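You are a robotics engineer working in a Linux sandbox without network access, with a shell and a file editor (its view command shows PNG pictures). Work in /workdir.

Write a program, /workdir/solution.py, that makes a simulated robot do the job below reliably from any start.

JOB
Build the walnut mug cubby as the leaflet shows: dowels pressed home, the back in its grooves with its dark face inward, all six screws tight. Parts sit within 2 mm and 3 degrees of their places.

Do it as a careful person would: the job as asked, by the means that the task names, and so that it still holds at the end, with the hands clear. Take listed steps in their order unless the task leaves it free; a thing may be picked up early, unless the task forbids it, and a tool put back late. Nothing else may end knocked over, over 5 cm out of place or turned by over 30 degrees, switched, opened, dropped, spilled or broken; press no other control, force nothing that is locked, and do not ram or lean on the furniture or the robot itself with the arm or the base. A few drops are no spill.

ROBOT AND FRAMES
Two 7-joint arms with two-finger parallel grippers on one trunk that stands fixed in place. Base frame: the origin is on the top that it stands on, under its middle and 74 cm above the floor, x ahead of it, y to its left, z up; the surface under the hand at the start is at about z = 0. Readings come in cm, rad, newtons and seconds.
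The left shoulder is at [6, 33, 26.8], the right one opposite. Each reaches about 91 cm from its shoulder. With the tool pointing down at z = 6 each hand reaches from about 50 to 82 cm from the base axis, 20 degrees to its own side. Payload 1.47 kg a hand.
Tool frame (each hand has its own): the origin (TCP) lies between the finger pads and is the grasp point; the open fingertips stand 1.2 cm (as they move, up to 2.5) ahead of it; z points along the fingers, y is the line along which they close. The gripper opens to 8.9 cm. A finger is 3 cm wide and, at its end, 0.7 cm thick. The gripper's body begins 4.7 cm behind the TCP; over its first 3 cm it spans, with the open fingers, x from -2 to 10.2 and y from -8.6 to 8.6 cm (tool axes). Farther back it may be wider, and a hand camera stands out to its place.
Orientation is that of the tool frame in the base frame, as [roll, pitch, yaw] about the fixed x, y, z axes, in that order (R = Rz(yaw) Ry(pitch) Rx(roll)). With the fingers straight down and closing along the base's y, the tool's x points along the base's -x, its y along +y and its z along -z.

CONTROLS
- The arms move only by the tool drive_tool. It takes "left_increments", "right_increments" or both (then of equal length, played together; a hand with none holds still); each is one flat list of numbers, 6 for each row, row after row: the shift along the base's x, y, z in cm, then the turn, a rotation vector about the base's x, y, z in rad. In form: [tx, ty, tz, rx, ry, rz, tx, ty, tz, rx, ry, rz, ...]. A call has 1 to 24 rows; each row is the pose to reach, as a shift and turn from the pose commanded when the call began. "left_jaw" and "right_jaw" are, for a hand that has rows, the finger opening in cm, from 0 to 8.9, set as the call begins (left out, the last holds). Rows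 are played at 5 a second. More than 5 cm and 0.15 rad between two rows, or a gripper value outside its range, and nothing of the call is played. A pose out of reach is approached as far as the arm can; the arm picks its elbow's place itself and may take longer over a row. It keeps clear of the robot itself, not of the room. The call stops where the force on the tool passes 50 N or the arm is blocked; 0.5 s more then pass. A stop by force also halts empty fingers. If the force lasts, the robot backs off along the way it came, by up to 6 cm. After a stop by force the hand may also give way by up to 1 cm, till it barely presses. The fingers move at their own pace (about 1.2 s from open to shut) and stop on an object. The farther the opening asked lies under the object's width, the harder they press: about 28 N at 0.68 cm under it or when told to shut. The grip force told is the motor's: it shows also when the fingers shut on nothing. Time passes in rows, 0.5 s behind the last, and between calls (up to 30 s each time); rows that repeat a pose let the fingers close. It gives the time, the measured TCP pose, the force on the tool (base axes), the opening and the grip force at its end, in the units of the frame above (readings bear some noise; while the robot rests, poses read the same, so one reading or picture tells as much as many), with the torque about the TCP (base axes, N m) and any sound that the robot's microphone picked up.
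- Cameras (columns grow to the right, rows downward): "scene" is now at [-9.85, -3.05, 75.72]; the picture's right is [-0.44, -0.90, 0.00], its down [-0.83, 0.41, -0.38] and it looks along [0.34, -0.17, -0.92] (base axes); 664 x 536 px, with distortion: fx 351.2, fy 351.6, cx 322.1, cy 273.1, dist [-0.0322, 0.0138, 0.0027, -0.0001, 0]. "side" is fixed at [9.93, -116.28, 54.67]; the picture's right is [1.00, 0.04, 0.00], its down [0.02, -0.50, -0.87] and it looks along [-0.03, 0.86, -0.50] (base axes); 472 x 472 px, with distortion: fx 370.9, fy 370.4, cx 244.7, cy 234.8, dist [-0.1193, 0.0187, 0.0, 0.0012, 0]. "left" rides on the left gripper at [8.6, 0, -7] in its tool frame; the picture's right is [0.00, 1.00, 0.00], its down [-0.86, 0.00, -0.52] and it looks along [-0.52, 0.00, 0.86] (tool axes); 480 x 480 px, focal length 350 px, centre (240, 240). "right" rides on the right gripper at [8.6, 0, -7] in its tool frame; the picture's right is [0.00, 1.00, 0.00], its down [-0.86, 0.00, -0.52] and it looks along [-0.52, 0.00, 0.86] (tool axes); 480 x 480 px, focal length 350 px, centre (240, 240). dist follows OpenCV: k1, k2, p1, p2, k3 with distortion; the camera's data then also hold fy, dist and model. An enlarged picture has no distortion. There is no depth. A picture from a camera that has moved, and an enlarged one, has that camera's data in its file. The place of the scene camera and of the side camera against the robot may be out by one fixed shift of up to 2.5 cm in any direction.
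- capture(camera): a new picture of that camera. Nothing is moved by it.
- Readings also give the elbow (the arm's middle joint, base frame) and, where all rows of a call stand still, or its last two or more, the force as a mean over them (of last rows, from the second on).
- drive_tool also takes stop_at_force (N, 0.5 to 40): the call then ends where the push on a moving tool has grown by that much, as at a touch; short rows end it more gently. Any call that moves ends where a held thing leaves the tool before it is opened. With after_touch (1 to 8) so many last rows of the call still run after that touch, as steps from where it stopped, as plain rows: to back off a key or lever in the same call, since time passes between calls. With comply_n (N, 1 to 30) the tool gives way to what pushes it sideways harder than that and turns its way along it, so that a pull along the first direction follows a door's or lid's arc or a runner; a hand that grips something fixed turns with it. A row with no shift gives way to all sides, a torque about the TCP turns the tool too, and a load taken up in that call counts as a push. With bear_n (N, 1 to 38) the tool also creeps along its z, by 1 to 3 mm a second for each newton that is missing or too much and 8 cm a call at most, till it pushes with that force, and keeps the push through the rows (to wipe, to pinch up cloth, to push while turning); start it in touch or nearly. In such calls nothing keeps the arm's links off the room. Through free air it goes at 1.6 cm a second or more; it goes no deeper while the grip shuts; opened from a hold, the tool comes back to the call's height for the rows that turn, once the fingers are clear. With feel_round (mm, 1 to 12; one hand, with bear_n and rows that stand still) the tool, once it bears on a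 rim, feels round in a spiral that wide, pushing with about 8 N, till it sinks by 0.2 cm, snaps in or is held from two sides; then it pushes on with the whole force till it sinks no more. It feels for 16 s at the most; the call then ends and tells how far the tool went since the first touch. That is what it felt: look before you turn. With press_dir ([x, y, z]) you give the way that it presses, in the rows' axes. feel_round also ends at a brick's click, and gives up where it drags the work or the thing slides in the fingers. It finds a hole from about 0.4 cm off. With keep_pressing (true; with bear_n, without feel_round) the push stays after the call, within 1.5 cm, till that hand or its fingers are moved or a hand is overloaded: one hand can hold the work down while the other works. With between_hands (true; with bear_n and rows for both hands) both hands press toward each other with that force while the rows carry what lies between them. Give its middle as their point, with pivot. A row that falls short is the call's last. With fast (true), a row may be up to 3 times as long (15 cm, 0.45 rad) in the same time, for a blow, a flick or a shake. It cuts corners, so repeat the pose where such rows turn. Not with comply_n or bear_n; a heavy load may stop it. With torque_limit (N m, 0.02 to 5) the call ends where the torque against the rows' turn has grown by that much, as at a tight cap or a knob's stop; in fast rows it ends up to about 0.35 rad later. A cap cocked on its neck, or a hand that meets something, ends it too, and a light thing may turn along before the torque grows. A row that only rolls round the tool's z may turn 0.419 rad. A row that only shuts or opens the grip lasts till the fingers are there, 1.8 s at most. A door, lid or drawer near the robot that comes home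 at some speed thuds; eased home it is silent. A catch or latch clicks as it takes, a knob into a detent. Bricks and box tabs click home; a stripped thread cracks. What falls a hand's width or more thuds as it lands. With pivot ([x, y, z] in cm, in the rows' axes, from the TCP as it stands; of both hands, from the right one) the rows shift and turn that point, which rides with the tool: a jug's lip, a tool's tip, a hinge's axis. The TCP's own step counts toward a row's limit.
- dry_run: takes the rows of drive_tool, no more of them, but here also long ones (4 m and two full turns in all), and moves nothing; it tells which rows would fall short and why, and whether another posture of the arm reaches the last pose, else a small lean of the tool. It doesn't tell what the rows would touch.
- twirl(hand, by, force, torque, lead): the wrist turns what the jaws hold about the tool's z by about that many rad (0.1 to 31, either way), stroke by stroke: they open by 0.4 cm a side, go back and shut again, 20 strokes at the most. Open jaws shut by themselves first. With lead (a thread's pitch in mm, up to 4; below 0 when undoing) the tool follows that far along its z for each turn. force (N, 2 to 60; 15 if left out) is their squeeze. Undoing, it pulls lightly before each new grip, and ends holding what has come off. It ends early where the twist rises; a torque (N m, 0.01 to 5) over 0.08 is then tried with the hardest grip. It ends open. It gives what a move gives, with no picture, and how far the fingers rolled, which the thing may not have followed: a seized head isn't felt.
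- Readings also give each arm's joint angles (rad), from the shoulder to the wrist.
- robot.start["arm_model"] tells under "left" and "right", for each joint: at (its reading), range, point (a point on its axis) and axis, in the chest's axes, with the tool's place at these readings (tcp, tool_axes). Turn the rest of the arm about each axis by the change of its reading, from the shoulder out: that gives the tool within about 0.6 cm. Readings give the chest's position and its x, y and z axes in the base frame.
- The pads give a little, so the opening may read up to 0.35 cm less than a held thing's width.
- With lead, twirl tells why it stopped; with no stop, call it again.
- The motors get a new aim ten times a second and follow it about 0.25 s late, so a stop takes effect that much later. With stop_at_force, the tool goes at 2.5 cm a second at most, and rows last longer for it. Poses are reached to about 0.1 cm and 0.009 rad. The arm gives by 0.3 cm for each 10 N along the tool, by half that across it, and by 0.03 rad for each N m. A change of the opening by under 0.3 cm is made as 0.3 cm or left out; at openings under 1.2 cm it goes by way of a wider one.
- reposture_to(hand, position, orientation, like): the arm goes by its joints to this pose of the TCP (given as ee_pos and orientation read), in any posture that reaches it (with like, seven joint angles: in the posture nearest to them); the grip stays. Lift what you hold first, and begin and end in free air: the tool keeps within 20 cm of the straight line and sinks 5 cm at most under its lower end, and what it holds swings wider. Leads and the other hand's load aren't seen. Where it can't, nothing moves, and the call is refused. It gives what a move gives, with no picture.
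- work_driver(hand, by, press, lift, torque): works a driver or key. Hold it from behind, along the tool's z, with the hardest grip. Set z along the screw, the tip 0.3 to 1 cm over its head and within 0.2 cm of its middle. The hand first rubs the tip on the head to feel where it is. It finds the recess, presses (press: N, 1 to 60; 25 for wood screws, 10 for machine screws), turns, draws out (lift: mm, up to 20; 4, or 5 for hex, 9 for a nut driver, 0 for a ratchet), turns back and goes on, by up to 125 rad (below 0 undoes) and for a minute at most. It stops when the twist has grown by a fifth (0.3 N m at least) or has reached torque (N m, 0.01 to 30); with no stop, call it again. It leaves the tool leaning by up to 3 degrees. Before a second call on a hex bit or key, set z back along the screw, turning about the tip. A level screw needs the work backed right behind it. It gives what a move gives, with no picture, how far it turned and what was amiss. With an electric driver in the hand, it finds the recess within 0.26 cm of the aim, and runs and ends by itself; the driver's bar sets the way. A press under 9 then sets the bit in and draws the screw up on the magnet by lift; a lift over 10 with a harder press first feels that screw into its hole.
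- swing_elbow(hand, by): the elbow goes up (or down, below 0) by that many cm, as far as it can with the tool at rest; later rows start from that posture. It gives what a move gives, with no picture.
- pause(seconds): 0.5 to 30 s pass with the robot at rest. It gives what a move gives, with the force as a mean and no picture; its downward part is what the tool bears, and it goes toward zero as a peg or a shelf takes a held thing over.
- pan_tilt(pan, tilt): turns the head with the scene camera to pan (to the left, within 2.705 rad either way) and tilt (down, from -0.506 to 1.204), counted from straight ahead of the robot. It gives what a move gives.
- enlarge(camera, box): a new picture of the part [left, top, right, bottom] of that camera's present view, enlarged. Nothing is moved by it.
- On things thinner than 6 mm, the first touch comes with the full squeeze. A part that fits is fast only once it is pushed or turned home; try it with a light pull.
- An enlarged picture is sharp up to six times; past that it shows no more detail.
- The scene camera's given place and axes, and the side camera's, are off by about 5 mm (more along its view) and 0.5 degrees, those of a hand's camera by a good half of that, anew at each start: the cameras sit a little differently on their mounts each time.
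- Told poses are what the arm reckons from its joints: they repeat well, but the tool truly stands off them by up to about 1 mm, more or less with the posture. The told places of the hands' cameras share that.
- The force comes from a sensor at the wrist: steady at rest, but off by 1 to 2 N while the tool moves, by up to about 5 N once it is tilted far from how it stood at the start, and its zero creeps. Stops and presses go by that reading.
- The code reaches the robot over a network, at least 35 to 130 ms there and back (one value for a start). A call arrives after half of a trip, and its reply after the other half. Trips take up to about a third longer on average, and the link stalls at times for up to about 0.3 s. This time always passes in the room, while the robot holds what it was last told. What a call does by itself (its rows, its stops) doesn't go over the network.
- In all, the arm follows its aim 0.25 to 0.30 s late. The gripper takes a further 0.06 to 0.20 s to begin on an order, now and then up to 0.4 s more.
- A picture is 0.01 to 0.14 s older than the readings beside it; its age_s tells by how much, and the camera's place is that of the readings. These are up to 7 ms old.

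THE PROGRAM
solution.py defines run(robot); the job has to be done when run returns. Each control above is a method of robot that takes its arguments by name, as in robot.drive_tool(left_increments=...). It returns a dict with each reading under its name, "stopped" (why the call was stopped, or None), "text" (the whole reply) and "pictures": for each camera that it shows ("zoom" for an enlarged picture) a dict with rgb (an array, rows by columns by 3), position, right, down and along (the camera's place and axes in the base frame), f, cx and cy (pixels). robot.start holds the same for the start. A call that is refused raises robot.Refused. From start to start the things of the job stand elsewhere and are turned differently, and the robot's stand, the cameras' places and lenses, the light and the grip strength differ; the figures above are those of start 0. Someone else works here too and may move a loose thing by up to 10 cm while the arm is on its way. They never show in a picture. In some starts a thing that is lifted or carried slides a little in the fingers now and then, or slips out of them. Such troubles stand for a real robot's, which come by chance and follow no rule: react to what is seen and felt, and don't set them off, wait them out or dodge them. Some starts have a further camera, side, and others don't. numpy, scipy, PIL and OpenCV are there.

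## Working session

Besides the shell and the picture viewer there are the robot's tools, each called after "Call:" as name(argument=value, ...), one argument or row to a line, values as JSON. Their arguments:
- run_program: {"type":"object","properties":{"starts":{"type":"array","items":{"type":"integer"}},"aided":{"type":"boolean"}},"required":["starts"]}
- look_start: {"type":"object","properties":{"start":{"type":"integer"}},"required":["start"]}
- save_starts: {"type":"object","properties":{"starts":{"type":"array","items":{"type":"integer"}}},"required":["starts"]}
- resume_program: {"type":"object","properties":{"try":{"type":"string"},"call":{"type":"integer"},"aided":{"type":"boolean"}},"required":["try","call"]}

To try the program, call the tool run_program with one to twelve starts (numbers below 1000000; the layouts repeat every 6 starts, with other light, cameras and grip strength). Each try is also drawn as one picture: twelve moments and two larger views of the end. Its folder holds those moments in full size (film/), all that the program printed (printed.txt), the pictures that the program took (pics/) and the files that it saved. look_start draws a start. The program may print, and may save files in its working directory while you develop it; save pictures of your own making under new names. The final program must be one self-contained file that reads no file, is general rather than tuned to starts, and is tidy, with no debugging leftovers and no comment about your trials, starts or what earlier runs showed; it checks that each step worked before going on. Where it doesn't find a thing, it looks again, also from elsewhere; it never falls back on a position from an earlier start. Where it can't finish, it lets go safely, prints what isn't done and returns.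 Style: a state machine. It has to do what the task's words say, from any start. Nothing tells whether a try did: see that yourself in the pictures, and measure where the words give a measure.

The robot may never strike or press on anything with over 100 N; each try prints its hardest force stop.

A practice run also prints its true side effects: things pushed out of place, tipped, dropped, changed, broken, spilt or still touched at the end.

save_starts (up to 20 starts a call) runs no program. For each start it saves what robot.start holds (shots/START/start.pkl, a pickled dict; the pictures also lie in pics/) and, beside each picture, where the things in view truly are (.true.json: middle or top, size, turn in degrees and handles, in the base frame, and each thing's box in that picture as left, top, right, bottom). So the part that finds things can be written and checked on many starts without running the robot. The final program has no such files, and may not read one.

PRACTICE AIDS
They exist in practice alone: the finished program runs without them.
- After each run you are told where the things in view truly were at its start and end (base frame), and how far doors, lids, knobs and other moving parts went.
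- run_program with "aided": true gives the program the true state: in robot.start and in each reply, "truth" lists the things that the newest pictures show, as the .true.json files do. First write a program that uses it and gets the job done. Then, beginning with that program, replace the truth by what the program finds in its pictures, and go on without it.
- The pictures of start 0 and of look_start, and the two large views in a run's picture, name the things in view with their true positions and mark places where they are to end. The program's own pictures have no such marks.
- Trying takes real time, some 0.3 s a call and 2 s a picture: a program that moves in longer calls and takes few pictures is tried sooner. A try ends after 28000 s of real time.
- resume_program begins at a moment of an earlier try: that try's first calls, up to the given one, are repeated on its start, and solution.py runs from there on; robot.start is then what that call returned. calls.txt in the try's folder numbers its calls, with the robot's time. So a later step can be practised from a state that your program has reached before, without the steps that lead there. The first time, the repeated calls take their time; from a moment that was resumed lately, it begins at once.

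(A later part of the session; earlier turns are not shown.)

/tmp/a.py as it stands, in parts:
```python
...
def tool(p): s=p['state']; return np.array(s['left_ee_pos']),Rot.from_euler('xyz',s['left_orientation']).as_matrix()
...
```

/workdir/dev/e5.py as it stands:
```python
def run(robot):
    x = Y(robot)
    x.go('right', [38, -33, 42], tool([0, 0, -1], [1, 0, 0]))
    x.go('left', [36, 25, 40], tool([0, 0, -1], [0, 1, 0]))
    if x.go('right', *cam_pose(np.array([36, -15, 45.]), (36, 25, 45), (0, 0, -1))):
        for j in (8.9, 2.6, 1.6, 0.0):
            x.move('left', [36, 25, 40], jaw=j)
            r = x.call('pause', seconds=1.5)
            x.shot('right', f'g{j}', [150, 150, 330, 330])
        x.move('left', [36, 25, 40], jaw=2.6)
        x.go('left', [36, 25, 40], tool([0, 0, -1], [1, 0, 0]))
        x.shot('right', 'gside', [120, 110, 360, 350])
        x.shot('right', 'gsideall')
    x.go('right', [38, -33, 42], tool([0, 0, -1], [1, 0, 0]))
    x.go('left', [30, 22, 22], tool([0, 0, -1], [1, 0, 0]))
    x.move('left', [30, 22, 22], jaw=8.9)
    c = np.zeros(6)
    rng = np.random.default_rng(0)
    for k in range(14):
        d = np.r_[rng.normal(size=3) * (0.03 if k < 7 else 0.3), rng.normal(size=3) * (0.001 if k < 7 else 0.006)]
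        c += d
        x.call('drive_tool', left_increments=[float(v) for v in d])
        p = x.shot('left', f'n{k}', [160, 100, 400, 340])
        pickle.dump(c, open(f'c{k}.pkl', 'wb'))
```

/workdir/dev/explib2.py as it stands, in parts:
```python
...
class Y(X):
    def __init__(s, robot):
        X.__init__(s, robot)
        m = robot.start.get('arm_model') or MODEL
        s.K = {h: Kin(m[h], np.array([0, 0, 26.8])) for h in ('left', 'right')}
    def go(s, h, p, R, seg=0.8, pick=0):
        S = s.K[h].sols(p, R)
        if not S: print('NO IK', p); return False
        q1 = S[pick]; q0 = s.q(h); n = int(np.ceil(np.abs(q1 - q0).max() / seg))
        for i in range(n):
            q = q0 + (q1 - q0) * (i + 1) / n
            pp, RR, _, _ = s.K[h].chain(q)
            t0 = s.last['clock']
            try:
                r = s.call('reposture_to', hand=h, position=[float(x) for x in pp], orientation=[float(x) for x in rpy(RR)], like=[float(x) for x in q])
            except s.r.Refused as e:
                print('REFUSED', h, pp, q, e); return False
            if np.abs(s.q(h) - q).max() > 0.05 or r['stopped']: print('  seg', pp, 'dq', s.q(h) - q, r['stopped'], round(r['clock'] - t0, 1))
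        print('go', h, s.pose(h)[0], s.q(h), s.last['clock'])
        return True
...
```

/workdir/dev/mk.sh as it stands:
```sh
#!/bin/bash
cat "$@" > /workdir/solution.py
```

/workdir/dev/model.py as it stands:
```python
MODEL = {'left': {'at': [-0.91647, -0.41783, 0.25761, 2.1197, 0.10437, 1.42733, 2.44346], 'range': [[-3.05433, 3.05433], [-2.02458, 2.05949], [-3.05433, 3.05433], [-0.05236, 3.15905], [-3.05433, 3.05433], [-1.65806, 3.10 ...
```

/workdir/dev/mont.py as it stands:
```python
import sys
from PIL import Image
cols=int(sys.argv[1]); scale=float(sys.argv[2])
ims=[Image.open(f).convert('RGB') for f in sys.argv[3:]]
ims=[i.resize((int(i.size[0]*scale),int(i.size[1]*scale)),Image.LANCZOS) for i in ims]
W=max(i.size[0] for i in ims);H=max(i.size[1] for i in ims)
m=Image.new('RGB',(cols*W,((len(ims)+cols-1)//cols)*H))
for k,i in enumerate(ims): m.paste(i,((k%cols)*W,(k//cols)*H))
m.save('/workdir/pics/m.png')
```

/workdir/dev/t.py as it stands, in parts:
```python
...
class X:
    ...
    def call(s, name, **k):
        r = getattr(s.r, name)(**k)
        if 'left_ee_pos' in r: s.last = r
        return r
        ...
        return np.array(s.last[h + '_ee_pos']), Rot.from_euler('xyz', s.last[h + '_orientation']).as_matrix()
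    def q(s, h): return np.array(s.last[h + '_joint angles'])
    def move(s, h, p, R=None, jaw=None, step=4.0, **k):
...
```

```bash
cd /workdir/dev
cat > a_core.py <<'EOF'
"""Builds the walnut mug cubby: dowels, sides, divider, back, top and six screws, in the leaflet's order.

Lengths are in cm, angles in rad, forces in N. A pose is a 4 x 4 matrix in the base frame.
"""
import cv2
import numpy as np
from scipy import ndimage
from scipy.optimize import least_squares

X, Y, Z = np.eye(3)
rad = np.radians


class Trouble(Exception):
    """A step did not work out."""


# ---------------------------------------------------------------- poses

def unit(v):
    v = np.asarray(v, float)
    return v / np.linalg.norm(v)


def turn(vector):
    return cv2.Rodrigues(np.array(vector, float))[0]


def turn_vector(R):
    skew = np.array([R[2, 1] - R[1, 2], R[0, 2] - R[2, 0], R[1, 0] - R[0, 1]]) / 2
    sine, cosine = np.linalg.norm(skew), (np.trace(R) - 1) / 2
    if sine < 1e-4:
        return skew if cosine > 0 else cv2.Rodrigues(np.array(R, float))[0].ravel()
    return skew / sine * np.arctan2(sine, cosine)


def nearest_rotation(M):
    U, _, V = np.linalg.svd(M)
    return U @ V


def pose(point=(0, 0, 0), R=np.eye(3)):
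    T = np.eye(4)
    T[:3, :3], T[:3, 3] = R, point
    return T


def flat(x, y, yaw, z=0.0):
    return pose((x, y, z), turn(yaw * Z))


def yaw_of(T):
    return np.arctan2(T[1, 0], T[0, 0])


def wrap(angle):
    return (angle + np.pi) % (2 * np.pi) - np.pi


def inverse(T):
    return pose(-T[:3, :3].T @ T[:3, 3], T[:3, :3].T)


def apply(T, points):
    return np.asarray(points, float) @ T[:3, :3].T + T[:3, 3]


def shifted(T, by):
    return pose(T[:3, 3] + by, T[:3, :3])


def turned(T, vector, about):
    R = turn(vector)
    return pose(about + R @ (T[:3, 3] - about), R @ T[:3, :3])


def aimed(point, along, camera_side):
    """The tool pose at a point, with the fingers along one direction and the camera toward another."""
    z = unit(along)
    x = unit(np.asarray(camera_side, float) - z * (z @ camera_side))
    return pose(point, np.c_[x, np.cross(z, x), z])


def difference(A, B):
    """The shift and the turn, in base axes, that take pose A to pose B."""
    return np.r_[B[:3, 3] - A[:3, 3], turn_vector(B[:3, :3] @ A[:3, :3].T)]


def moved(T, step):
    return pose(T[:3, 3] + step[:3], turn(step[3:]) @ T[:3, :3])


def between(A, B, shift, angle):
    """Evenly spaced poses after A up to B, at most this far apart."""
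    step = difference(A, B)
    count = int(max(1, np.ceil(np.linalg.norm(step[:3]) / shift), np.ceil(np.linalg.norm(step[3:]) / angle)))
    return [moved(A, step * (i + 1) / count) for i in range(count)]


def from_angles(point, angles):
    return pose(point, turn(angles[2] * Z) @ turn(angles[1] * Y) @ turn(angles[0] * X))


def to_angles(T):
    yaw = yaw_of(T)
    R = turn(-yaw * Z) @ T[:3, :3]
    return [float(np.arctan2(-R[1, 2], R[1, 1])), float(np.arctan2(-R[2, 0], R[0, 0])), float(yaw)]


def floats(values):
    return [float(v) for v in np.ravel(values)]


# ---------------------------------------------------------------- the robot's shape

MOUNT = pose((8.6, 0.0, -6.95), nearest_rotation(np.array([[0, 1, 0], [-.856, 0, -.517], [-.517, 0, .856]]).T))
TIP = 2.55
WIDE_OPEN = 8.9
MAST = [(pose((0, 0, 3.5)), (5, 5, 3.5)), (pose((-1, 0, 9)), (8.5, 2.8, 2.3)),
        (pose((-4.5, 0, 43), turn(-0.185 * Y)), (2.2, 2.2, 34))]


def hand_balls(opening):
    """Balls (x, y, z, radius in the tool frame) that cover the gripper and its camera."""
    balls = [(0, 0, -15, 4.2), (-4, 0, -10.3, 2.6), (9.6, 0, -8.5, 2.1), (6.3, 0, -11, 1.5)]
    for s in (-1, 1):
        finger = s * (opening / 2 + 0.6)
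        balls += [(0.4, 2.2 * s, -7.6, 3.3), (0.2, 1.2 * s, -11.5, 3.9), (0, s * (4.2 + 0.4 * opening), -5.3, 1.5),
                  (0, finger, -1.8, 1.6), (0, finger, 1.0, 1.6)]
    return np.array(balls, float)


def box_balls(T, half, spacing=2.5):
    """Balls that fill a board or a bar."""
    radius = min(half)
    axes = [np.linspace(radius - h, h - radius, int(np.ceil(2 * (h - radius) / spacing)) + 1) for h in half]
    points = np.stack(np.meshgrid(*axes), -1).reshape(-1, 3)
    return np.c_[apply(T, points), np.full(len(points), radius + 0.2)]


def box_distance(points, T, half):
    outside = np.abs((points - T[:3, 3]) @ T[:3, :3]) - half
    return np.linalg.norm(np.maximum(outside, 0), axis=-1) + np.minimum(outside.max(-1), 0)


def ball_gap(points, radii, other_points, other_radii):
    apart = np.linalg.norm(points[..., :, None, :] - other_points[..., None, :, :], axis=-1)
    return (apart - radii[:, None] - other_radii).min((-1, -2))


class Arm:
    """Kinematics of one arm, for many postures at once."""

    def __init__(self, model, chest):
        self.zero = np.array(model["at"])
        self.low, self.high = np.array(model["range"]).T
        self.points = apply(chest, model["point"])
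        self.axes = np.array([unit(a) for a in model["axis"]]) @ chest[:3, :3].T
        self.tool = chest @ pose(model["tcp"], nearest_rotation(np.array(model["tool_axes"]).T))
        self.skew = np.array([np.cross(np.eye(3), a) for a in self.axes])
        self.shoulder = self.points[0]
        shoulder, _, upper, elbow, wrist, _, flange = self.points
        fore = wrist + self.axes[4] * ((elbow - wrist) @ self.axes[4])
        along = self.tool[:3, 2]
        balls = [(0, shoulder * (1, 1, f), 5.5) for f in (0.1, 0.35, 0.6, 0.8)]
        balls += [(0, shoulder + s * self.axes[1], 6.0) for s in (-4.5, 4.5)]
        balls += [(1, shoulder + f * (upper - shoulder), 5.8) for f in (0.3, 0.55, 0.8)]
        self.root = len(balls)
        balls += [(2, elbow + s * self.axes[3], 5.8) for s in (-4.5, 4.5)]
        balls += [(4, fore + f * (wrist - fore), 5.3) for f in (0, 0.2, 0.4, 0.6, 0.8)]
        self.outer = len(balls)
        balls += [(4, wrist + s * self.axes[5], 5.0) for s in (-3, 3)]
        balls += [(5, flange - d * along, 4.3) for d in (12, 8, 4)]
        self.ball_links, self.ball_points, self.ball_radii = (np.array(v) for v in zip(*balls))

    def links(self, Q):
        R, t = np.tile(np.eye(3), (len(Q), 1, 1)), np.zeros((len(Q), 3))
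        turns, shifts = [], []
        for point, K, change in zip(self.points, self.skew, (Q - self.zero).T):
            pivot = R @ point + t
            R = R @ (np.eye(3) + np.sin(change)[:, None, None] * K + (1 - np.cos(change))[:, None, None] * (K @ K))
            t = pivot - R @ point
            turns.append(R)
            shifts.append(t)
        return np.stack(turns, 1), np.stack(shifts, 1)

    def forward(self, q):
        R, t = self.links(np.array([q]))
        return pose(t[0, -1], R[0, -1]) @ self.tool

    def balls(self, Q, on_tool):
        R, t = self.links(np.atleast_2d(Q))
        arm = np.einsum("nbij,bj->nbi", R[:, self.ball_links], self.ball_points) + t[:, self.ball_links]
        hand = np.einsum("nij,bj->nbi", R[:, -1], apply(self.tool, on_tool[:, :3])) + t[:, -1, None]
        return np.concatenate([arm, hand], 1), np.r_[self.ball_radii, on_tool[:, 3]]

    def solve(self, T, Q, steps, free=np.ones(7)):
        """Moves the postures Q toward the pose T; also tells which of them get there."""
        Q = np.array(Q, float)
        for _ in range(steps):
            R, t = self.links(Q)
            tcp, axes = R[:, -1] @ self.tool[:3, 3] + t[:, -1], R[:, -1] @ self.tool[:3, :3]
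            twist = np.cross(axes.transpose(0, 2, 1), T[:3, :3].T).sum(1) / 2
            error = np.c_[(T[:3, 3] - tcp) / 30, twist]
            A = np.einsum("nkij,kj->nki", R, self.axes)
            P = np.einsum("nkij,kj->nki", R, self.points) + t
            J = np.concatenate([np.cross(A, tcp[:, None] - P) / 30, A], 2) * free[:, None]
            move = (J @ np.linalg.solve(J.transpose(0, 2, 1) @ J + 1e-3 * np.eye(6), error[..., None]))[..., 0]
            move *= np.minimum(1, 0.5 / (np.abs(move).max(1) + 1e-9))[:, None]
            Q = np.clip(Q + move, self.low + 0.03, self.high - 0.03)
        upright = np.einsum("nij,ij->n", axes, T[:3, :3]) > 2
        return Q, upright & (np.linalg.norm(error, axis=1) < 2e-3)

    def postures(self, T):
        """Distinct postures that reach the pose T."""
        rng = np.random.default_rng(0)
        seeds = rng.uniform([-1.8, -0.9, 0, 1.2, -2.8, -0.8, -2.8], [1.8, 0.8, 0, 2.8, 2.8, 2.4, 2.8], (120, 7))
        seeds[:, 2] = np.resize([0, 0, 0, 0.5, -0.5, 1.0, -1.0], len(seeds))
        Q, good = self.solve(T, seeds, 35, np.array([1, 1, 0, 1, 1, 1, 1.0]))
        found = []
        for q in Q[good]:
            if all(np.abs(q - other).max() > 0.1 for other in found):
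                found.append(q)
        return np.array(found).reshape(-1, 7)


class Hand:
    """One arm with its gripper and camera: it plans its ways and makes the robot's calls."""

    def __init__(self, cell, name):
        start = cell.robot.start
        chest = pose(start["chest position"], nearest_rotation(np.array(start["chest axes"]).T))
        self.cell, self.name = cell, name
        self.arm = Arm(cell.arm_model[name], chest)
        self.base = self.arm.shoulder * (1, 1, 0)
        self.side = np.sign(self.base[1])
        self.load = np.zeros((0, 4))
        self.camera_error = np.eye(4)
        self.rng = np.random.default_rng(1)
        self.aim = self.T

    def reading(self, key):
        return np.array(self.cell.reply[f"{self.name}_{key}"], float)

    @property
    def T(self):
        return from_angles(self.reading("ee_pos"), self.reading("orientation"))

    @property
    def q(self):
        return self.reading("joint angles")

    @property
    def opening(self):
        return float(self.reading("opening"))

    @property
    def other(self):
        return next(hand for hand in self.cell.hands if hand is not self)

    def carry(self, T=None, half=None):
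        """Notes the box, in the tool frame, that the hand holds; without one, that it holds nothing."""
        self.load = np.zeros((0, 4)) if T is None else box_balls(T, half)

    def outline(self, Q):
        return self.arm.balls(Q, np.r_[hand_balls(self.opening), self.load])

    # planning

    def clearance(self, Q, touching=False):
        """The least gap to anything for each posture; with touching, the fingers and the load don't count."""
        arm = self.arm
        points, radii = self.outline(Q)
        body = len(arm.ball_radii) + len(hand_balls(0))
        if touching:
            keep = np.r_[np.ones(len(arm.ball_radii), bool), hand_balls(0)[:, 2] < -7]
            points, radii = points[:, :body][:, keep], radii[:body][keep]
        moving, moving_radii = points[:, 6:], radii[6:]
        gap = (moving[..., 2] - moving_radii).min(1)
        for T, half in self.cell.obstacles():
            gap = np.minimum(gap, (box_distance(moving, T, half) - moving_radii).min(1))
        other, other_radii = self.other.outline(self.other.q)
        if touching:
            other, other_radii = other[:, :body], other_radii[:body]
        gap = np.minimum(gap, ball_gap(moving, moving_radii, other, other_radii))
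        root = slice(0, arm.root)
        gap = np.minimum(gap, ball_gap(points[:, arm.outer:], radii[arm.outer:], points[:, root], radii[root]) + 1)
        if len(radii) > body:
            fore = slice(arm.root, arm.outer + 2)
            gap = np.minimum(gap, ball_gap(points[:, body:], radii[body:], points[:, fore], radii[fore]))
        return gap

    def rate(self, poses):
        """The best posture for the first pose from which straight moves reach the others, and its cost."""
        arm = self.arm
        Q = arm.postures(poses[0])
        if not len(Q):
            return None, np.inf
        cost = 1.5 * np.abs(Q[:, 2]) + 0.25 * np.abs(Q[:, 4]) + 0.12 * np.abs(Q - self.q).sum(1)
        cost += 2 * np.maximum(np.abs(Q[:, 1]) - 1.1, 0) + 1.0 * (Q[:, 5] < 0.1)
        gap, room, now = self.clearance(Q), np.minimum(Q - arm.low, arm.high - Q).min(1), Q
        cost[gap < 0.2] = np.inf
        for A, B in zip(poses, poses[1:]):
            for T in between(A, B, 4.0, 0.2):
                now, good = arm.solve(T, now, 6)
                near = self.clearance(now, touching=True)
                cost[~good | (near < -0.3)] = np.inf
                room = np.minimum(room, np.minimum(now - arm.low, arm.high - now).min(1))
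        cost += 0.4 * np.maximum(2.5 - gap, 0) + 6 * np.maximum(0.25 - room, 0)
        best = int(np.argmin(cost))
        return Q[best], cost[best]

    def choose(self, options, good_enough=1.5):
        """The index of the best of some pose sequences; earlier ones are preferred."""
        costs = []
        for poses in options:
            costs.append(self.rate(poses)[1] + 0.15 * len(costs))
            if costs[-1] < good_enough:
                break
        if not np.isfinite(min(costs)):
            raise Trouble(f"the {self.name} hand can't reach its place")
        return int(np.argmin(costs))

    def path(self, goal):
        """Postures from the present one to the goal with free straight ways between them."""
        start, arm = self.q, self.arm
        ends = np.array([start, goal])
        end_gaps = self.clearance(ends)

        def free(a, b):
            Q = np.linspace(a, b, int(np.abs(b - a).max() / 0.04) + 2)
            from_ends = np.abs(Q[:, None] - ends).max(2)
            need = np.minimum(2.5, (end_gaps - 0.15 + 5 * np.maximum(from_ends - 0.05, 0)).min(1))
            return all((self.clearance(Q[k::3]) >= need[k::3]).all() for k in range(min(3, len(Q))))

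        def length(way):
            return np.linalg.norm(np.diff(way, axis=0) * (1, 1, 1, 1, .6, .6, .3), axis=1).sum()

        if free(start, goal):
            return [start, goal]
        trees = [[(start, None)], [(goal, None)]]
        for k in range(900):
            spread = 0.3 + k / 300
            sample = start + self.rng.random() * (goal - start) + self.rng.normal(size=7) * spread * (
                1, .7, .3, 1, .6, .7, .8)
            sample, tips = np.clip(sample, arm.low + 0.1, arm.high - 0.1), []
            for tree in trees:
                node = min(tree, key=lambda n: np.linalg.norm(n[0] - sample))
                reach = np.linalg.norm(sample - node[0])
                if free(node[0], sample):
                    tree.append((sample, node))
                    tips.append(tree[-1])
                elif reach > 0.35 and free(node[0], part := node[0] + (sample - node[0]) * 0.35 / reach):
                    tree.append((part, node))
            if len(tips) == 2:
                break
        else:
            raise Trouble(f"the {self.name} hand finds no free way")
        halves = [[], []]
        for half, node in zip(halves, tips):
            while node is not None:
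                half.append(node[0])
                node = node[1]
        way = halves[0][::-1] + halves[1][1:]
        for _ in range(40):
            i = self.rng.integers(1, len(way) - 1)
            middle = way[i] + self.rng.uniform(0.2, 0.6) * ((way[i - 1] + way[i + 1]) / 2 - way[i])
            if len(way) > 3 and free(way[i - 1], way[i + 1]):
                del way[i]
            elif length([way[i - 1], middle, way[i + 1]]) < length(way[i - 1:i + 2]) - 0.02 \
                    and free(way[i - 1], middle) and free(middle, way[i + 1]):
                way[i] = middle
        return way

    # moving

    def travel(self, T, *then):
        """Goes through free air to T, in a posture from which straight moves reach the further poses."""
        goal, cost = self.rate([T, *then])
        if not np.isfinite(cost):
            raise Trouble(f"the {self.name} hand can't reach its place")
        for _ in range(4):
            way, stops = self.path(goal), []
            for a, b in zip(way, way[1:]):
                count = int(np.ceil(np.abs((b - a) * (1, 1, 1, 1, .7, .8, .35)).max() / 1.0 + 1e-6))
                stops += list(np.linspace(a, b, count + 1)[1:])
            if all(self.reposture(q) for q in stops):
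                return
        raise Trouble(f"the {self.name} hand doesn't get to its place")

    def reposture(self, q):
        T = self.arm.forward(q)
        try:
            self.cell.call("reposture_to", hand=self.name, position=floats(T[:3, 3]), orientation=to_angles(T),
                           like=floats(q))
            self.aim = T
        except self.cell.robot.Refused:
            count = int(np.abs(q - self.q).max() / 0.1) + 2
            self.follow([self.arm.forward(p) for p in np.linspace(self.q, q, count)[1:]])
        off = difference(self.T, T)
        if np.linalg.norm(off[:3]) < 0.3 and np.linalg.norm(off[3:]) < 0.03:
            return np.abs(self.q - q).max() < 0.6
        self.aim = self.T
        return False

    def drive(self, poses, **options):
        """One call of drive_tool through these poses; gives the reason why it stopped, or None."""
        options[f"{self.name}_increments"] = floats([difference(self.aim, T) for T in poses])
        stopped = self.cell.call("drive_tool", **options)["stopped"]
        off = difference(self.T, poses[-1])
        strayed = np.linalg.norm(off[:3]) > 0.6 or np.linalg.norm(off[3:]) > 0.05
        self.aim = self.T if stopped or strayed or "bear_n" in options else poses[-1]
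        return stopped

    def follow(self, poses, pace=3.0, swing=0.1, **options):
        """Goes straight from pose to pose, at most `pace` cm and `swing` rad a row."""
        rows = [T for A, B in zip([self.aim, *poses], poses) for T in between(A, B, pace, swing)]
        for first in range(0, len(rows), 24):
            stopped = self.drive(rows[first:first + 24], **options)
            if stopped:
                return stopped
        return None

    def line(self, T, pace=3.0, swing=0.1):
        """Goes straight to T through free air and makes up for what it falls short."""
        stopped = self.follow([T], pace, swing)
        for _ in range(2):
            off = difference(self.T, T)
            if stopped or (np.linalg.norm(off[:3]) < 0.13 and np.linalg.norm(off[3:]) < 0.012):
                break
            self.aim = self.T
            stopped = self.follow([T], pace, swing)
        if stopped:
            raise Trouble(f"the {self.name} hand was stopped: {stopped}")

    def touch(self, T, force, pace=0.5):
        """Goes straight toward T; tells whether something stopped it before."""
        return bool(self.follow([T], pace, 0.03, stop_at_force=force))

    def bear(self, force, direction, seconds=2.0, **options):
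        return self.drive([self.aim] * min(24, int(5 * seconds)), bear_n=force, press_dir=floats(direction), **options)

    def jaw(self, opening):
        self.drive([self.aim], **{f"{self.name}_jaw": float(opening)})
        return self.opening


class Cell:
    """The robot with both hands, and the boxes that they must keep clear of."""

    def __init__(self, robot):
        self.robot, self.reply = robot, robot.start
        self.arm_model = robot.start["arm_model"]
        self.boxes = {"mast": MAST}
        self.hands = [Hand(self, "left"), Hand(self, "right")]

    def call(self, name, **arguments):
        reply = getattr(self.robot, name)(**arguments)
        if "left_ee_pos" in reply:
            self.reply = reply
        return reply

    def obstacles(self):
        return [(T, np.array(half)) for boxes in self.boxes.values() for T, half in boxes]

EOF
cat > kit.py <<'EOF'

# ---------------------------------------------------------------- the kit
# The cubby's frame lies under the middle of its bottom: x toward its back, y to the left, z up.
# A part's frame lies in its middle, with the axes that it has in the finished cubby.

THICK, HEIGHT = 1.6, 18.3
UPPER = THICK + HEIGHT
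HALF = {"bottom": (7.5, 17, 0.8), "left side": (7.5, 0.8, 9.15), "right side": (7.5, 0.8, 9.15),
        "divider": (6.85, 0.8, 9.15), "back": (0.15, 15.9, 9.65), "top": (7.5, 17, 0.8)}
PLACE = {"bottom": (0, 0, 0.8), "left side": (0, 16.2, 10.75), "right side": (0, -16.2, 10.75),
         "divider": (-0.65, 0, 10.75), "back": (6.57, 0, 10.75), "top": (0, 0, 20.7)}
HOLES = {part: [(x, PLACE[part][1], THICK) for x in (-4.8, 3.5)] for part in ("left side", "right side", "divider")}

# The rack's frame: x along its boards, y across them, z up from the table.
SLOT = {"back": -11.15, "right side": -6.0, "divider": -0.5, "left side": 5.0, "top": 11.0}
RACK_FLOOR = 0.8


def in_rack(part, slot=None):
    """The pose of a part in the rack's frame."""
    axes = {"back": np.c_[Y, -X, Z], "top": np.c_[Z, -X, -Y]}.get(part, np.c_[Z, -Y, X])
    return pose((0, SLOT[slot or part], RACK_FLOOR + (np.abs(axes) @ HALF[part])[2]), axes)

EOF
cat > xp.py <<'EOF'
import pickle, time
from PIL import Image
np.set_printoptions(precision=3, suppress=True, linewidth=200)
class Rob:
    def __init__(s, r): s.r = r; s.start = dict(r.start); s.start.setdefault('arm_model', MODEL); s.Refused = r.Refused
    def __getattr__(s, n):
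        def f(**k):
            try: r = getattr(s.r, n)(**k)
            except s.r.Refused as e:
                print('REFUSED', n, e, k if n == 'reposture_to' else ''); raise
            return r
        return f
def say(h, tag=''):
    r = h.cell.reply; n = h.name
    print(tag, 'p', h.T[:3, 3], 'F', r[n + '_wrist_force'], 'M', r[n + '_ft_torque'], 'open', r[n + '_opening'], r[n + '_grasp_force'], {k: v for k, v in r.items() if not k.startswith(('left', 'right', 'chest', 'head', 'text', 'truth', 'pictures')) and v})
def shot(c, cam, name, at=None, size=None):
    r = c.call('capture', camera=cam); p = r['pictures'][cam]
    if at is not None:
        v = np.array(at) - p['position']; d = v @ p['along']
        u, w = p['cx'] + p['f'] * (v @ p['right']) / d, p['cy'] + p['f'] * (v @ p['down']) / d; s = size * p['f'] / d / 2
        H, W = p['rgb'].shape[:2]; s = min(s, min(H, W) / 2 - 1); u = np.clip(u, s, W - s); w = np.clip(w, s, H - s)
        r = c.call('enlarge', camera=cam, box=[int(u - s), int(w - s), int(u + s), int(w + s)]); p = r['pictures']['zoom']
    Image.fromarray(p['rgb']).save(name + '.png'); pickle.dump(dict(p, state={k: v for k, v in c.reply.items() if k != 'pictures'}), open(name + '.pkl', 'wb'))
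    return r
def truth(c, *names):
    T = c.call('capture', camera='scene')['truth']
    for t in T:
        if t['name'] in names: print('   truth', t['name'], t['centre'], t.get('yaw'), t.get('tilt'), t.get('foot_top_z'))
    return T
def setup(robot, rack=(22.6, 65.6, 8.0), leaflet=(52, 23, 0)):
    c = Cell(Rob(robot)); c.rack = flat(rack[0], rack[1], rad(rack[2]))
    for p in SLOT: c.boxes[p] = [(c.rack @ in_rack(p), HALF[p])]
    c.boxes['rack'] = [(c.rack @ pose((0, 0, 2)), (8, 14.5, 2))]
    L = flat(leaflet[0], leaflet[1], rad(leaflet[2]))
    c.boxes['leaflet'] = [(L @ pose((0, 0, z)), (9.65 * (1 - (z - 4.5) / 26.5), 21, 4.5)) for z in (4.5, 13.5, 22)]
    c.boxes['tools'] = [(pose((31, -10, 3.5)), (3.5, 9.5, 3.5)), (pose((31, -5.9, 10)), (1.6, 1.6, 9.7))]
    c.boxes['driver'] = [(pose((31, -14.3, 15)), (2.1, 2.1, 7.7))]
    return c
def look_from(pos, target, side):
    a = unit(np.array(target, float) - pos); d = -unit(np.array(side, float) - a * (a @ side))
    return pose(pos, np.c_[np.cross(d, a), d, a]) @ inverse(MOUNT)
EOF
cat > e6.py <<'EOF'
def run(robot):
    c = setup(robot, (27.3, 68.3, 5.0), (58.1, 22.5, -9)); L, R = c.hands
    c.boxes['stand'] = [(flat(9.9, -5.6, rad(-5), 2.3), (3, 9, 2.3))]
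    t0 = time.time()
    R.travel(aimed((30, -40, 40), -Z, X))
    C = flat(22.3, 27.4, 0)
    def drag(C, y, goal):
        P = apply(C, (0, y, THICK)); Q = apply(goal, (0, y, THICK))
        a = unit([-.2, 0, -1]); T = aimed(P - a * TIP + .3 * Z, a, X)
        L.travel(shifted(T, 6 * Z), T); L.jaw(0); L.touch(shifted(T, -Z), 4); say(L, 'touch')
        L.drive([L.aim] * 4 + between(L.aim, shifted(L.aim, Q - P), .5, .1), bear_n=14, press_dir=[0, 0, -1]); say(L, 'drag')
        L.line(shifted(L.T, 8 * Z))
    def find():
        for cam in ('left', 'scene', 'side'):
            for t in c.call('capture', camera=cam)['truth']:
                if t['name'] == 'cubby bottom':
                    print('bottom', t['centre'], t['yaw']); return flat(*t['centre'][:2], rad(t['yaw'] + 90))
    G = flat(28.5, 24, rad(4))
    for y in (0, -11, 11, -11, 11):
        C = find()
        if np.linalg.norm(apply(C, (0, y, 0)) - apply(G, (0, y, 0))) > .7: drag(C, y, G)
    C = find(); L.jaw(8.9)
    for k, d in enumerate((X, Y, -Y, -X + Y * .5)):
        L.travel(aimed(apply(C, (0, 0, 24)), -Z, d)); shot(c, 'left', f'cal{k}')
    L.travel(aimed((10, -5, 16), -Z, X)); shot(c, 'left', 'stand'); shot(c, 'left', 'standz', (10, -5, 4), 12)
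    print('time', time.time() - t0)
EOF
./mk.sh a_core.py kit.py model.py xp.py e6.py
```

```text
(no output)
```

Call:
run_program(
  starts=[1],
  aided=true,
)

```text
start 1: the program ran to its end; ended at 76 s after 48 calls; force stops 0; side effects: none; picture: runs/009_start1/film.png
truly, at the start (base frame, cm): cubby bottom middle [22.3, 27.4, 0.8], turned -90.0 degrees; cubby side middle [26.8, 73.3, 8.3], turned 5.0 degrees; cubby side middle [27.8, 62.3, 8.3], turned 5.0 degrees; cubby divider middle [27.3, 67.8, 7.7], turned 5.0 degrees; cubby back middle [28.3, 57.1, 10.5], turned 5.0 degrees; cubby top middle [26.2, 79.2, 8.3], turned 5.0 degrees; wooden dowel middle [9.1, 2.0, 3.0], turned -95.0 degrees; wooden dowel middle [8.8, -1.0, 3.0], turned -95.0 degrees; wooden dowel middle [8.1, -9.9, 3.0], turned -95.0 degrees; wooden dowel middle [7.8, -12.9, 3.0], turned -95.0 degrees; wooden dowel middle [11.6, -4.2, 3.0], turned -95.0 degrees; wooden dowel middle [11.3, -7.2, 3.0], turned -95.0 degrees; cross screwdriver middle [31.0, -5.9, 10.1], turned -90.0 degrees; electric cross screwdriver middle [30.9, -14.3, 15.9], turned -90.0 degrees; way bar (green end pushed in: it drives in; red: o middle [30.4, -14.3, 10.8], slid to 0.5 (shut -0.5, open 0.5); tool block middle [31.0, -10.0, 3.5], turned -90.0 degrees
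truly, at the end (base frame, cm): cubby bottom middle [28.8, 23.6, 0.8], turned -89.0 degrees; cubby side middle [26.8, 73.3, 8.3], turned 5.0 degrees; cubby side middle [27.8, 62.3, 8.3], turned 5.0 degrees; cubby divider middle [27.3, 67.8, 7.7], turned 5.0 degrees; cubby back middle [28.3, 57.1, 10.5], turned 5.0 degrees; cubby top middle [26.2, 79.2, 8.3], turned 5.0 degrees; wooden dowel middle [9.1, 2.0, 3.0], turned -95.0 degrees; wooden dowel middle [8.8, -1.0, 3.0], turned -95.0 degrees; wood screw middle [8.6, -4.0, 2.3], turned -95.0 degrees; wood screw middle [8.4, -7.0, 2.3], turned -95.0 degrees; wooden dowel middle [8.1, -9.9, 3.0], turned -95.0 degrees; wooden dowel middle [7.8, -12.9, 3.0], turned -95.0 degrees; wood screw middle [12.1, 1.8, 2.3], turned -95.0 degrees; wood screw middle [11.9, -1.2, 2.3], turned -95.0 degrees; wooden dowel middle [11.6, -4.2, 3.0], turned -95.0 degrees; wooden dowel middle [11.3, -7.2, 3.0], turned -95.0 degrees
truly, parts that move: way bar (green end pushed in: it drives in; red: o slides from -5 (shut) to 5 (open) mm: 5 at the start, 5 to 5 on the way, 5 at the end; electric cross screwdriver shaft turns from 0 (shut) to 360 (open) degrees: -0 at the start, -0 to 0.1 on the way, 0.1 at the end
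bottom [22.3, 27.4, 0.8] -90.0
touch p [22.86 27.38  4.29] F [-0.6, 0.3, 1.1] M [-0.05, -0.03, 0.0] open 0.0 21.9 {'stopped': "stopped in row 14 (left hand): the force on the tool changed by as much as was asked; the commanded pose now lies on the row's line, as far along as the tool got", 'clock': 13.9, 'stopped in row 14 (left hand)': "the force on the tool changed by as much as was asked; the commanded pose now lies on the row's line, as far along as the tool got"}
drag p [28.84 24.14  4.27] F [-7.7, 5.7, 16.4] M [0.16, 0.01, 0.04] open 0.0 21.9 {'clock': 18.3}
bottom [26.3, 16.6, 0.8] -98.0
touch p [25.21  5.77  4.29] F [-0.5, 0.3, 1.2] M [0.0, -0.02, 0.0] open 0.0 22.2 {'stopped': "stopped in row 14 (left hand): the force on the tool changed by as much as was asked; the commanded pose now lies on the row's line, as far along as the tool got", 'clock': 26.3, 'stopped in row 14 (left hand)': "the force on the tool changed by as much as was asked; the commanded pose now lies on the row's line, as far along as the tool got"}
drag p [29.97 12.5   4.25] F [-3.2, -6.0, 12.5] M [-0.13, -0.08, -0.05] open 0.0 21.7 {'clock': 31.3}
bottom [29.8, 23.1, 0.8] -92.0
touch p [30.73 34.08  4.29] F [-0.5, -0.1, 0.9] M [-0.02, 0.0, 0.0] open 0.0 21.8 {'stopped': "stopped in row 15 (left hand): the force on the tool changed by as much as was asked; the commanded pose now lies on the row's line, as far along as the tool got", 'clock': 39.5, 'stopped in row 15 (left hand)': "the force on the tool changed by as much as was asked; the commanded pose now lies on the row's line, as far along as the tool got"}
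drag p [28.9  34.9   4.26] F [3.7, -5.7, 14.8] M [-0.19, -0.24, -0.05] open 0.0 22.0 {'clock': 42.1}
bottom [28.8, 23.6, 0.8] -89.0
bottom [28.8, 23.6, 0.8] -89.0
touch p [29.09 34.59  4.29] F [-0.4, -0.2, 0.6] M [0.0, 0.0, 0.0] open 0.0 22.1 {'stopped': "stopped in row 14 (left hand): the force on the tool changed by as much as was asked; the commanded pose now lies on the row's line, as far along as the tool got", 'clock': 49.5, 'stopped in row 14 (left hand)': "the force on the tool changed by as much as was asked; the commanded pose now lies on the row's line, as far along as the tool got"}
drag p [28.69 34.93  4.25] F [2.9, -3.1, 7.5] M [-0.06, -0.2, -0.04] open 0.0 21.7 {'clock': 51.3}
bottom [28.8, 23.6, 0.8] -89.0
time 42.00374746322632
```

```bash
cd /workdir/runs/009_start1; python3 ../../dev/mont.py 3 0.9 cal?.png stand.png standz.png; tail -3 calls.txt
```

```text
46 75.3 s capture
47 75.6 s capture
48 75.7 s enlarge
```

View /workdir/pics/m.png

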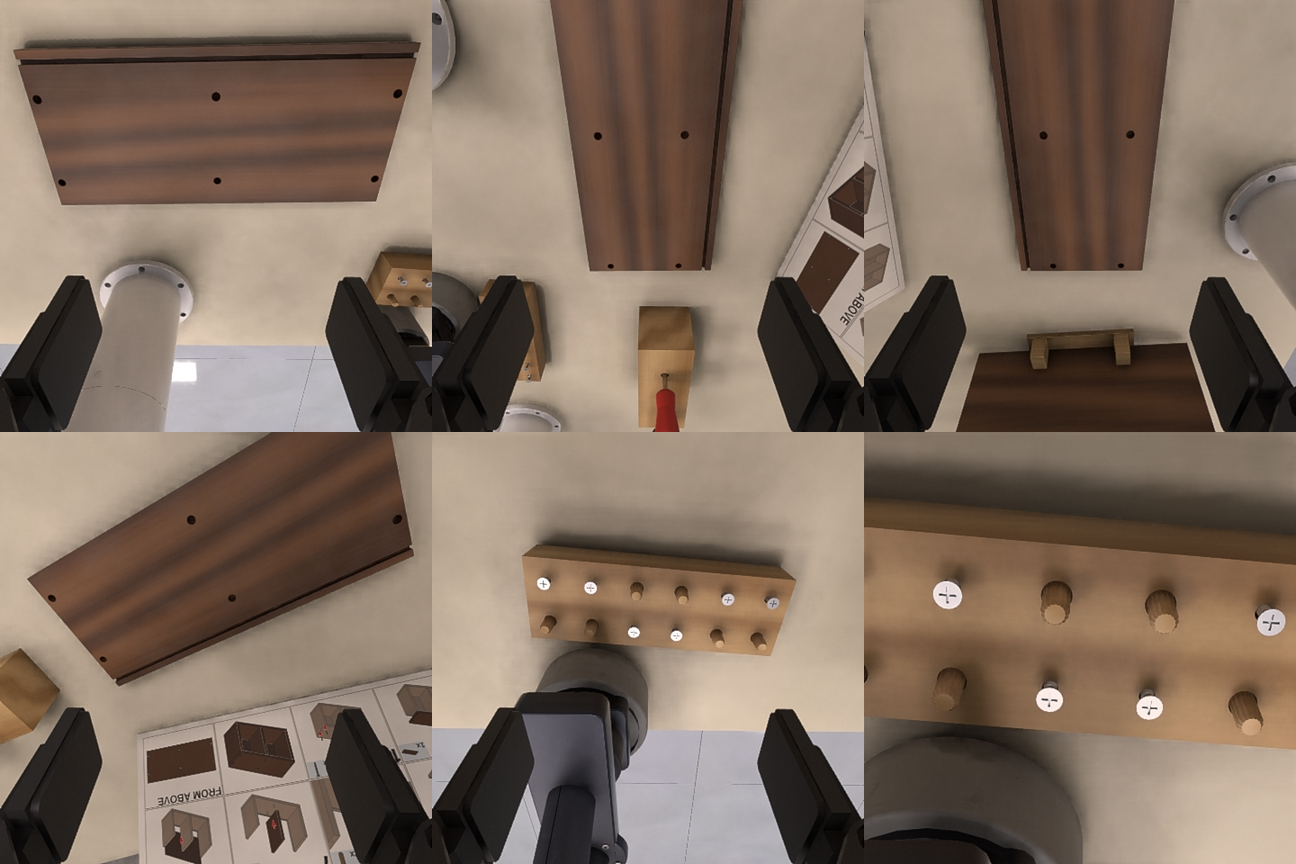

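```bash
cd /workdir/dev
cat > b_vision.py <<'EOF'

# ---------------------------------------------------------------- seeing

class View:
    """A picture of a hand's camera, with the camera's pose and the tool's."""

    def __init__(self, picture, camera_error, opening):
        self.rgb = np.asarray(picture["rgb"])
        self.told = pose(picture["position"], nearest_rotation(np.c_[picture["right"], picture["down"], picture["along"]]))
        self.T = self.told @ camera_error
        self.tool = self.told @ inverse(MOUNT)
        self.f, self.centre = picture["f"], np.array([picture["cx"], picture["cy"]], float)
        self.size = np.array(self.rgb.shape[1::-1])
        self.colour = np.log(cv2.GaussianBlur(self.rgb.astype(np.float32), (0, 0), 0.8) + 12)
        self.light = self.colour.mean(2)
        reach = TIP - 1.3 * (opening / WIDE_OPEN) ** 2
        self.fingers = [(self.tool @ pose((0, s * (opening / 2 + 0.8), reach - 3)), (1.9, 1.05, 3.3)) for s in (-1, 1)]

    def pixels(self, in_camera):
        return self.centre + self.f * in_camera[..., :2] / np.maximum(in_camera[..., 2:], 0.1)

    def project(self, points):
        return self.pixels(apply(inverse(self.T), points))

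    def inside(self, pixels, border=3):
        return ((pixels > border) & (pixels < self.size - 1 - border)).all(-1)

    def at_height(self, pixels, z):
        rays = np.concatenate([(pixels - self.centre) / self.f, np.ones(np.shape(pixels)[:-1] + (1,))], -1)
        rays = rays @ self.T[:3, :3].T
        return self.T[:3, 3] + rays * ((z - self.T[2, 3]) / np.minimum(rays[..., 2], -1e-3))[..., None]

    def sees(self, points, boxes=()):
        """Which points lie in the picture and are hidden neither by the fingers nor by these boxes."""
        seen = self.inside(self.project(points))
        for T, half in [*self.fingers, *boxes]:
            eye = apply(inverse(T), self.T[:3, 3])
            ray = apply(inverse(T), points) - eye + 1e-9
            a, b = (np.negative(half) - eye) / ray, (np.array(half) - eye) / ray
            enter, leave = np.minimum(a, b).max(-1), np.maximum(a, b).min(-1)
            seen &= ~((enter < leave) & (leave > 0) & ((1 - enter) * np.linalg.norm(ray, axis=-1) > 0.25))
        return seen


def sample(image, pixels):
    return ndimage.map_coordinates(image, [pixels[..., 1] - 0.5, pixels[..., 0] - 0.5], order=1, mode="nearest")


def box_outline(T, half, eye, spacing=0.4):
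    """Rows (point, direction, way out) along the edges of a box that bound it as seen from the eye."""
    facing = apply(inverse(T), eye)
    rows = [np.zeros((0, 3, 3))]
    for axis in range(3):
        a, b = (axis + 1) % 3, (axis + 2) % 3
        reach = max(half[axis] - 0.3, 0)
        for sa, sb in ((1, 1), (1, -1), (-1, 1), (-1, -1)):
            first, second = sa * facing[a] > half[a], sb * facing[b] > half[b]
            if first != second:
                edge = np.zeros((int(2 * reach / spacing) + 1, 3, 3))
                edge[:, 0, axis], edge[:, 1, axis] = np.linspace(-reach, reach, len(edge)), 1
                edge[:, 0, a], edge[:, 0, b] = sa * half[a], sb * half[b]
                edge[:, 2, a], edge[:, 2, b] = sa * second, sb * first
                rows.append(edge)
    rows = np.concatenate(rows) @ T[:3, :3].T
    rows[:, 0] += T[:3, 3]
    return rows


def ring_outline(centres, radius, count=16):
    """The same for level circles."""
    angles = np.linspace(0, 2 * np.pi, count, endpoint=False)
    out = np.c_[np.cos(angles), np.sin(angles), 0 * angles]
    return np.concatenate([np.stack([c + radius * out, np.cross(Z, out), out], 1) for c in np.reshape(centres, (-1, 3))])


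class Sighting:
    """The edges of one rigid thing in one view. They are darker on their inner side."""

    def __init__(self, view, place, boxes=(), rings=(), hiders=(), camera=None, image=None, contrast=0.1):
        self.view, self.place, self.boxes, self.rings, self.hiders = view, place, boxes, rings, hiders
        self.camera = camera or (lambda numbers: view.T)
        self.image = view.light if image is None else image
        self.contrast = contrast

    def in_camera(self, numbers, points):
        return apply(inverse(self.camera(numbers)) @ self.place(numbers), points)

    def search(self, numbers, reach):
        """Looks for each edge point within `reach` cm across the edge."""
        view, T = self.view, self.place(numbers)
        eye = apply(inverse(T), view.T[:3, 3])
        rows = np.concatenate([box_outline(B, half, eye) for B, half in self.boxes] + list(self.rings))
        rows = rows[view.sees(apply(T, rows[:, 0]), [*self.hiders, *((T @ B, half) for B, half in self.boxes)])]
        points = self.in_camera(numbers, rows[:, 0])
        pixels = view.pixels(points)
        along, out = (view.pixels(self.in_camera(numbers, rows[:, 0] + 0.05 * rows[:, k])) - pixels for k in (1, 2))
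        along /= np.linalg.norm(along, axis=1, keepdims=True) + 1e-9
        normal = along[:, ::-1] * (1, -1)
        normal *= np.sign((normal * out).sum(1))[:, None]
        scale = points[:, 2] / view.f
        span = int(np.clip(reach / np.median(scale), 2, 70)) + 2 if len(rows) else 2
        offsets = np.arange(-span, span + 1)
        grid = pixels[:, None] + offsets[:, None] * normal[:, None]
        profile = np.mean([sample(self.image, grid + s * along[:, None]) for s in (-1.5, 0, 1.5)], 0)
        rise = ndimage.gaussian_filter1d(profile, 0.8, axis=1, order=1, mode="nearest") * view.inside(grid, 1)
        peaks = (rise[:, 1:-1] >= rise[:, :-2]) & (rise[:, 1:-1] > rise[:, 2:])
        best = 1 + np.argmax(peaks * rise[:, 1:-1] * (1 - 0.4 * np.abs(offsets[1:-1]) / span), 1)
        before, top, after = (rise[np.arange(len(rows)), best + k] for k in (-1, 0, 1))
        found = (top > self.contrast / 4) & (top >= np.maximum(before, after)) & (top > before + after - top)
        offset = offsets[best] + 0.5 * (before - after) / np.minimum(before - 2 * top + after, -1e-9)
        self.expected, self.points = len(rows), rows[found, 0]
        self.normal, self.scale = normal[found], scale[found]
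        self.target = (pixels + offset[:, None] * normal)[found]

    def misfit(self, numbers):
        """How far, in cm, each edge point that was found lies from the model."""
        pixels = self.view.pixels(self.in_camera(numbers, self.points))
        return ((pixels - self.target) * self.normal).sum(1) * self.scale

    def support(self, numbers, tolerance=0.05):
        close = np.abs(self.misfit(numbers)) < np.maximum(tolerance, 0.8 * self.scale)
        return close.sum() / max(self.expected, 1)


class Fit:
    """The numbers that lay the models of some sightings best onto their pictures."""

    def __init__(self, sightings, spread, reach, start=None):
        spread = np.array(spread, float)
        prior = np.zeros(len(spread)) if start is None else np.array(start, float)
        numbers = prior
        for reach in [*np.geomspace(reach, 0.12, int(np.log(reach / 0.12) / 0.5) + 2), 0.1]:
            for sighting in sightings:
                sighting.search(numbers, reach)
            for _ in range(4):
                misfit = self.misfit(sightings, numbers)
                noise = np.maximum(reach / 6, 0.35 * np.concatenate([s.scale for s in sightings]))
                weight = 1 / (noise * (1 + (misfit / noise) ** 2))
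                J = np.stack([self.misfit(sightings, numbers + 1e-3 * d) - misfit for d in np.diag(spread)], 1) * 1e3
                J *= 0.3 * weight[:, None]
                information = J.T @ J + np.eye(len(spread))
                step = np.linalg.solve(information, J.T @ (0.3 * weight * misfit) + (numbers - prior) / spread)
                numbers = numbers - step * spread
        self.numbers = numbers
        self.doubt = np.sqrt(np.diag(np.linalg.inv(information))) * spread
        self.supports = [s.support(numbers) for s in sightings]
        self.support = np.average(self.supports, weights=[s.expected + 1e-9 for s in sightings])

    @staticmethod
    def misfit(sightings, numbers):
        return np.concatenate([s.misfit(numbers) for s in sightings])

EOF
cat > off.py <<'EOF'
import pickle, glob, time
from PIL import Image
np.set_printoptions(precision=3, suppress=True, linewidth=200)
def load(f, err=np.eye(4), hand='left'):
    p = pickle.load(open(f, 'rb')); return View(p, err, p['state'][hand + '_opening'])
def draw(sightings, numbers, S=2):
    ims = {}
    for s in sightings:
        im = ims.setdefault(id(s.view), cv2.resize(s.view.rgb, None, fx=S, fy=S, interpolation=cv2.INTER_CUBIC))
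        ok = np.abs(s.misfit(numbers)) < np.maximum(.05, .8 * s.scale)
        for p, o in zip(s.view.pixels(s.in_camera(numbers, s.points)), ok):
            cv2.circle(im, tuple(int(v) for v in p * S), 1, (0, 255, 0) if o else (255, 0, 0), -1)
    return list(ims.values())
def show(ims, cols=2, scale=1.0):
    H = max(i.shape[0] for i in ims); W = max(i.shape[1] for i in ims)
    m = np.zeros((H * ((len(ims) + cols - 1) // cols), W * cols, 3), 'u1')
    for k, i in enumerate(ims):
        if i.ndim == 2: i = np.dstack([np.clip(i * 255., 0, 255).astype('u1')] * 3)
        m[k // cols * H:k // cols * H + i.shape[0], k % cols * W:k % cols * W + i.shape[1]] = i
    Image.fromarray(cv2.resize(m, None, fx=scale, fy=scale, interpolation=cv2.INTER_AREA)).save('/workdir/pics/m.png')
EOF
cat > t1.py <<'EOF'
V = [load(f'../runs/009_start1/cal{k}.pkl') for k in range(4)]
holes = np.concatenate(list(HOLES.values()))
def cal(V, rings=True, boxes=True):
    place = lambda n: flat(28.8 + n[0], 23.6 + n[1], rad(1) + n[2])
    S = [Sighting(v, place, [(pose(PLACE['bottom']), HALF['bottom'])] * boxes, [ring_outline(holes, .4)] * rings, camera=lambda n, v=v: v.told @ moved(np.eye(4), n[3:9])) for v in V]
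    t = time.time(); f = Fit(S, [1, 1, .05, .3, .3, .3, .006, .006, .006], 1.0)
    print(f.numbers * [1, 1, 57.3, 1, 1, 1, 57.3, 57.3, 57.3], f.doubt * [1, 1, 57.3, 1, 1, 1, 57.3, 57.3, 57.3], np.array(f.supports), time.time() - t)
    return S, f
S, f = cal(V); cal(V[:3]); cal(V[1:]); cal(V, rings=False); cal(V, boxes=False)
E = moved(np.eye(4), f.numbers[3:9]); C = flat(28.8 + f.numbers[0], 23.6 + f.numbers[1], rad(1) + f.numbers[2])
V = [load(f'../runs/009_start1/cal{k}.pkl', E) for k in range(4)]
for h in holes:
    g = Fit([Sighting(v, lambda n: C @ pose((n[0], n[1], 0)), (), [ring_outline(h, .4)]) for v in V], [1, 1], .3)
    print(h, g.numbers, np.array(g.supports))
for s in S: print(np.median(s.misfit(f.numbers)[:100]), np.median(s.misfit(f.numbers)[-50:]), np.median(np.abs(s.misfit(f.numbers))))
EOF
cat a_core.py kit.py b_vision.py off.py t1.py > t.py; python3 t.py
```

```text
[ 0.007 -0.105 -0.158  0.1   -0.176 -0.636 -0.162 -0.211 -0.158] [0.006 0.009 0.339 0.071 0.055 0.018 0.092 0.185 0.291] [0.581 0.77  0.813 0.89 ] 0.39569520950317383
[ 0.014 -0.111 -0.196  0.081 -0.222 -0.635 -0.213 -0.188 -0.138] [0.007 0.017 0.34  0.086 0.069 0.026 0.108 0.2   0.296] [0.576 0.783 0.813] 0.28187084197998047
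[ 0.012 -0.087 -0.187  0.032 -0.142 -0.639 -0.126 -0.111 -0.078] [0.007 0.016 0.34  0.086 0.065 0.021 0.104 0.2   0.297] [0.77  0.809 0.869] 0.288449764251709
[ 0.005 -0.105 -0.159  0.105 -0.185 -0.637 -0.173 -0.218 -0.163] [0.006 0.009 0.339 0.071 0.058 0.018 0.095 0.186 0.291] [0.653 0.895 0.936 0.981] 0.3620893955230713
[-0.021 -0.101 -0.251 -0.03  -0.079 -0.305  0.088 -0.058 -0.032] [0.022 0.019 0.358 0.126 0.118 0.054 0.198 0.236 0.312] [0.323 0.438 0.469 0.45 ] 0.27937769889831543
[-4.8 16.2  1.6] [ 0.035 -0.066] [0.438 0.    0.438 0.   ]
[ 3.5 16.2  1.6] [ 0.019 -0.03 ] [0.438 0.    0.438 0.562]
[ -4.8 -16.2   1.6] [0.052 0.016] [0.438 0.438 0.    0.5  ]
[  3.5 -16.2   1.6] [-0.007  0.06 ] [0.438 0.375 0.    0.5  ]
[-4.8  0.   1.6] [0.054 0.001] [0.438 0.438 0.5   0.5  ]
[3.5 0.  1.6] [0.053 0.016] [0.5   0.562 0.562 0.562]
-0.009546333147197637 0.08573958153306996 0.030025683256066783
-0.004477775491967975 0.07651129859950279 0.022127981108273423
-0.006541455360256123 0.0717717751033379 0.013227246386727932
0.006881037248706872 0.06028264506966069 0.01296759687005598
```

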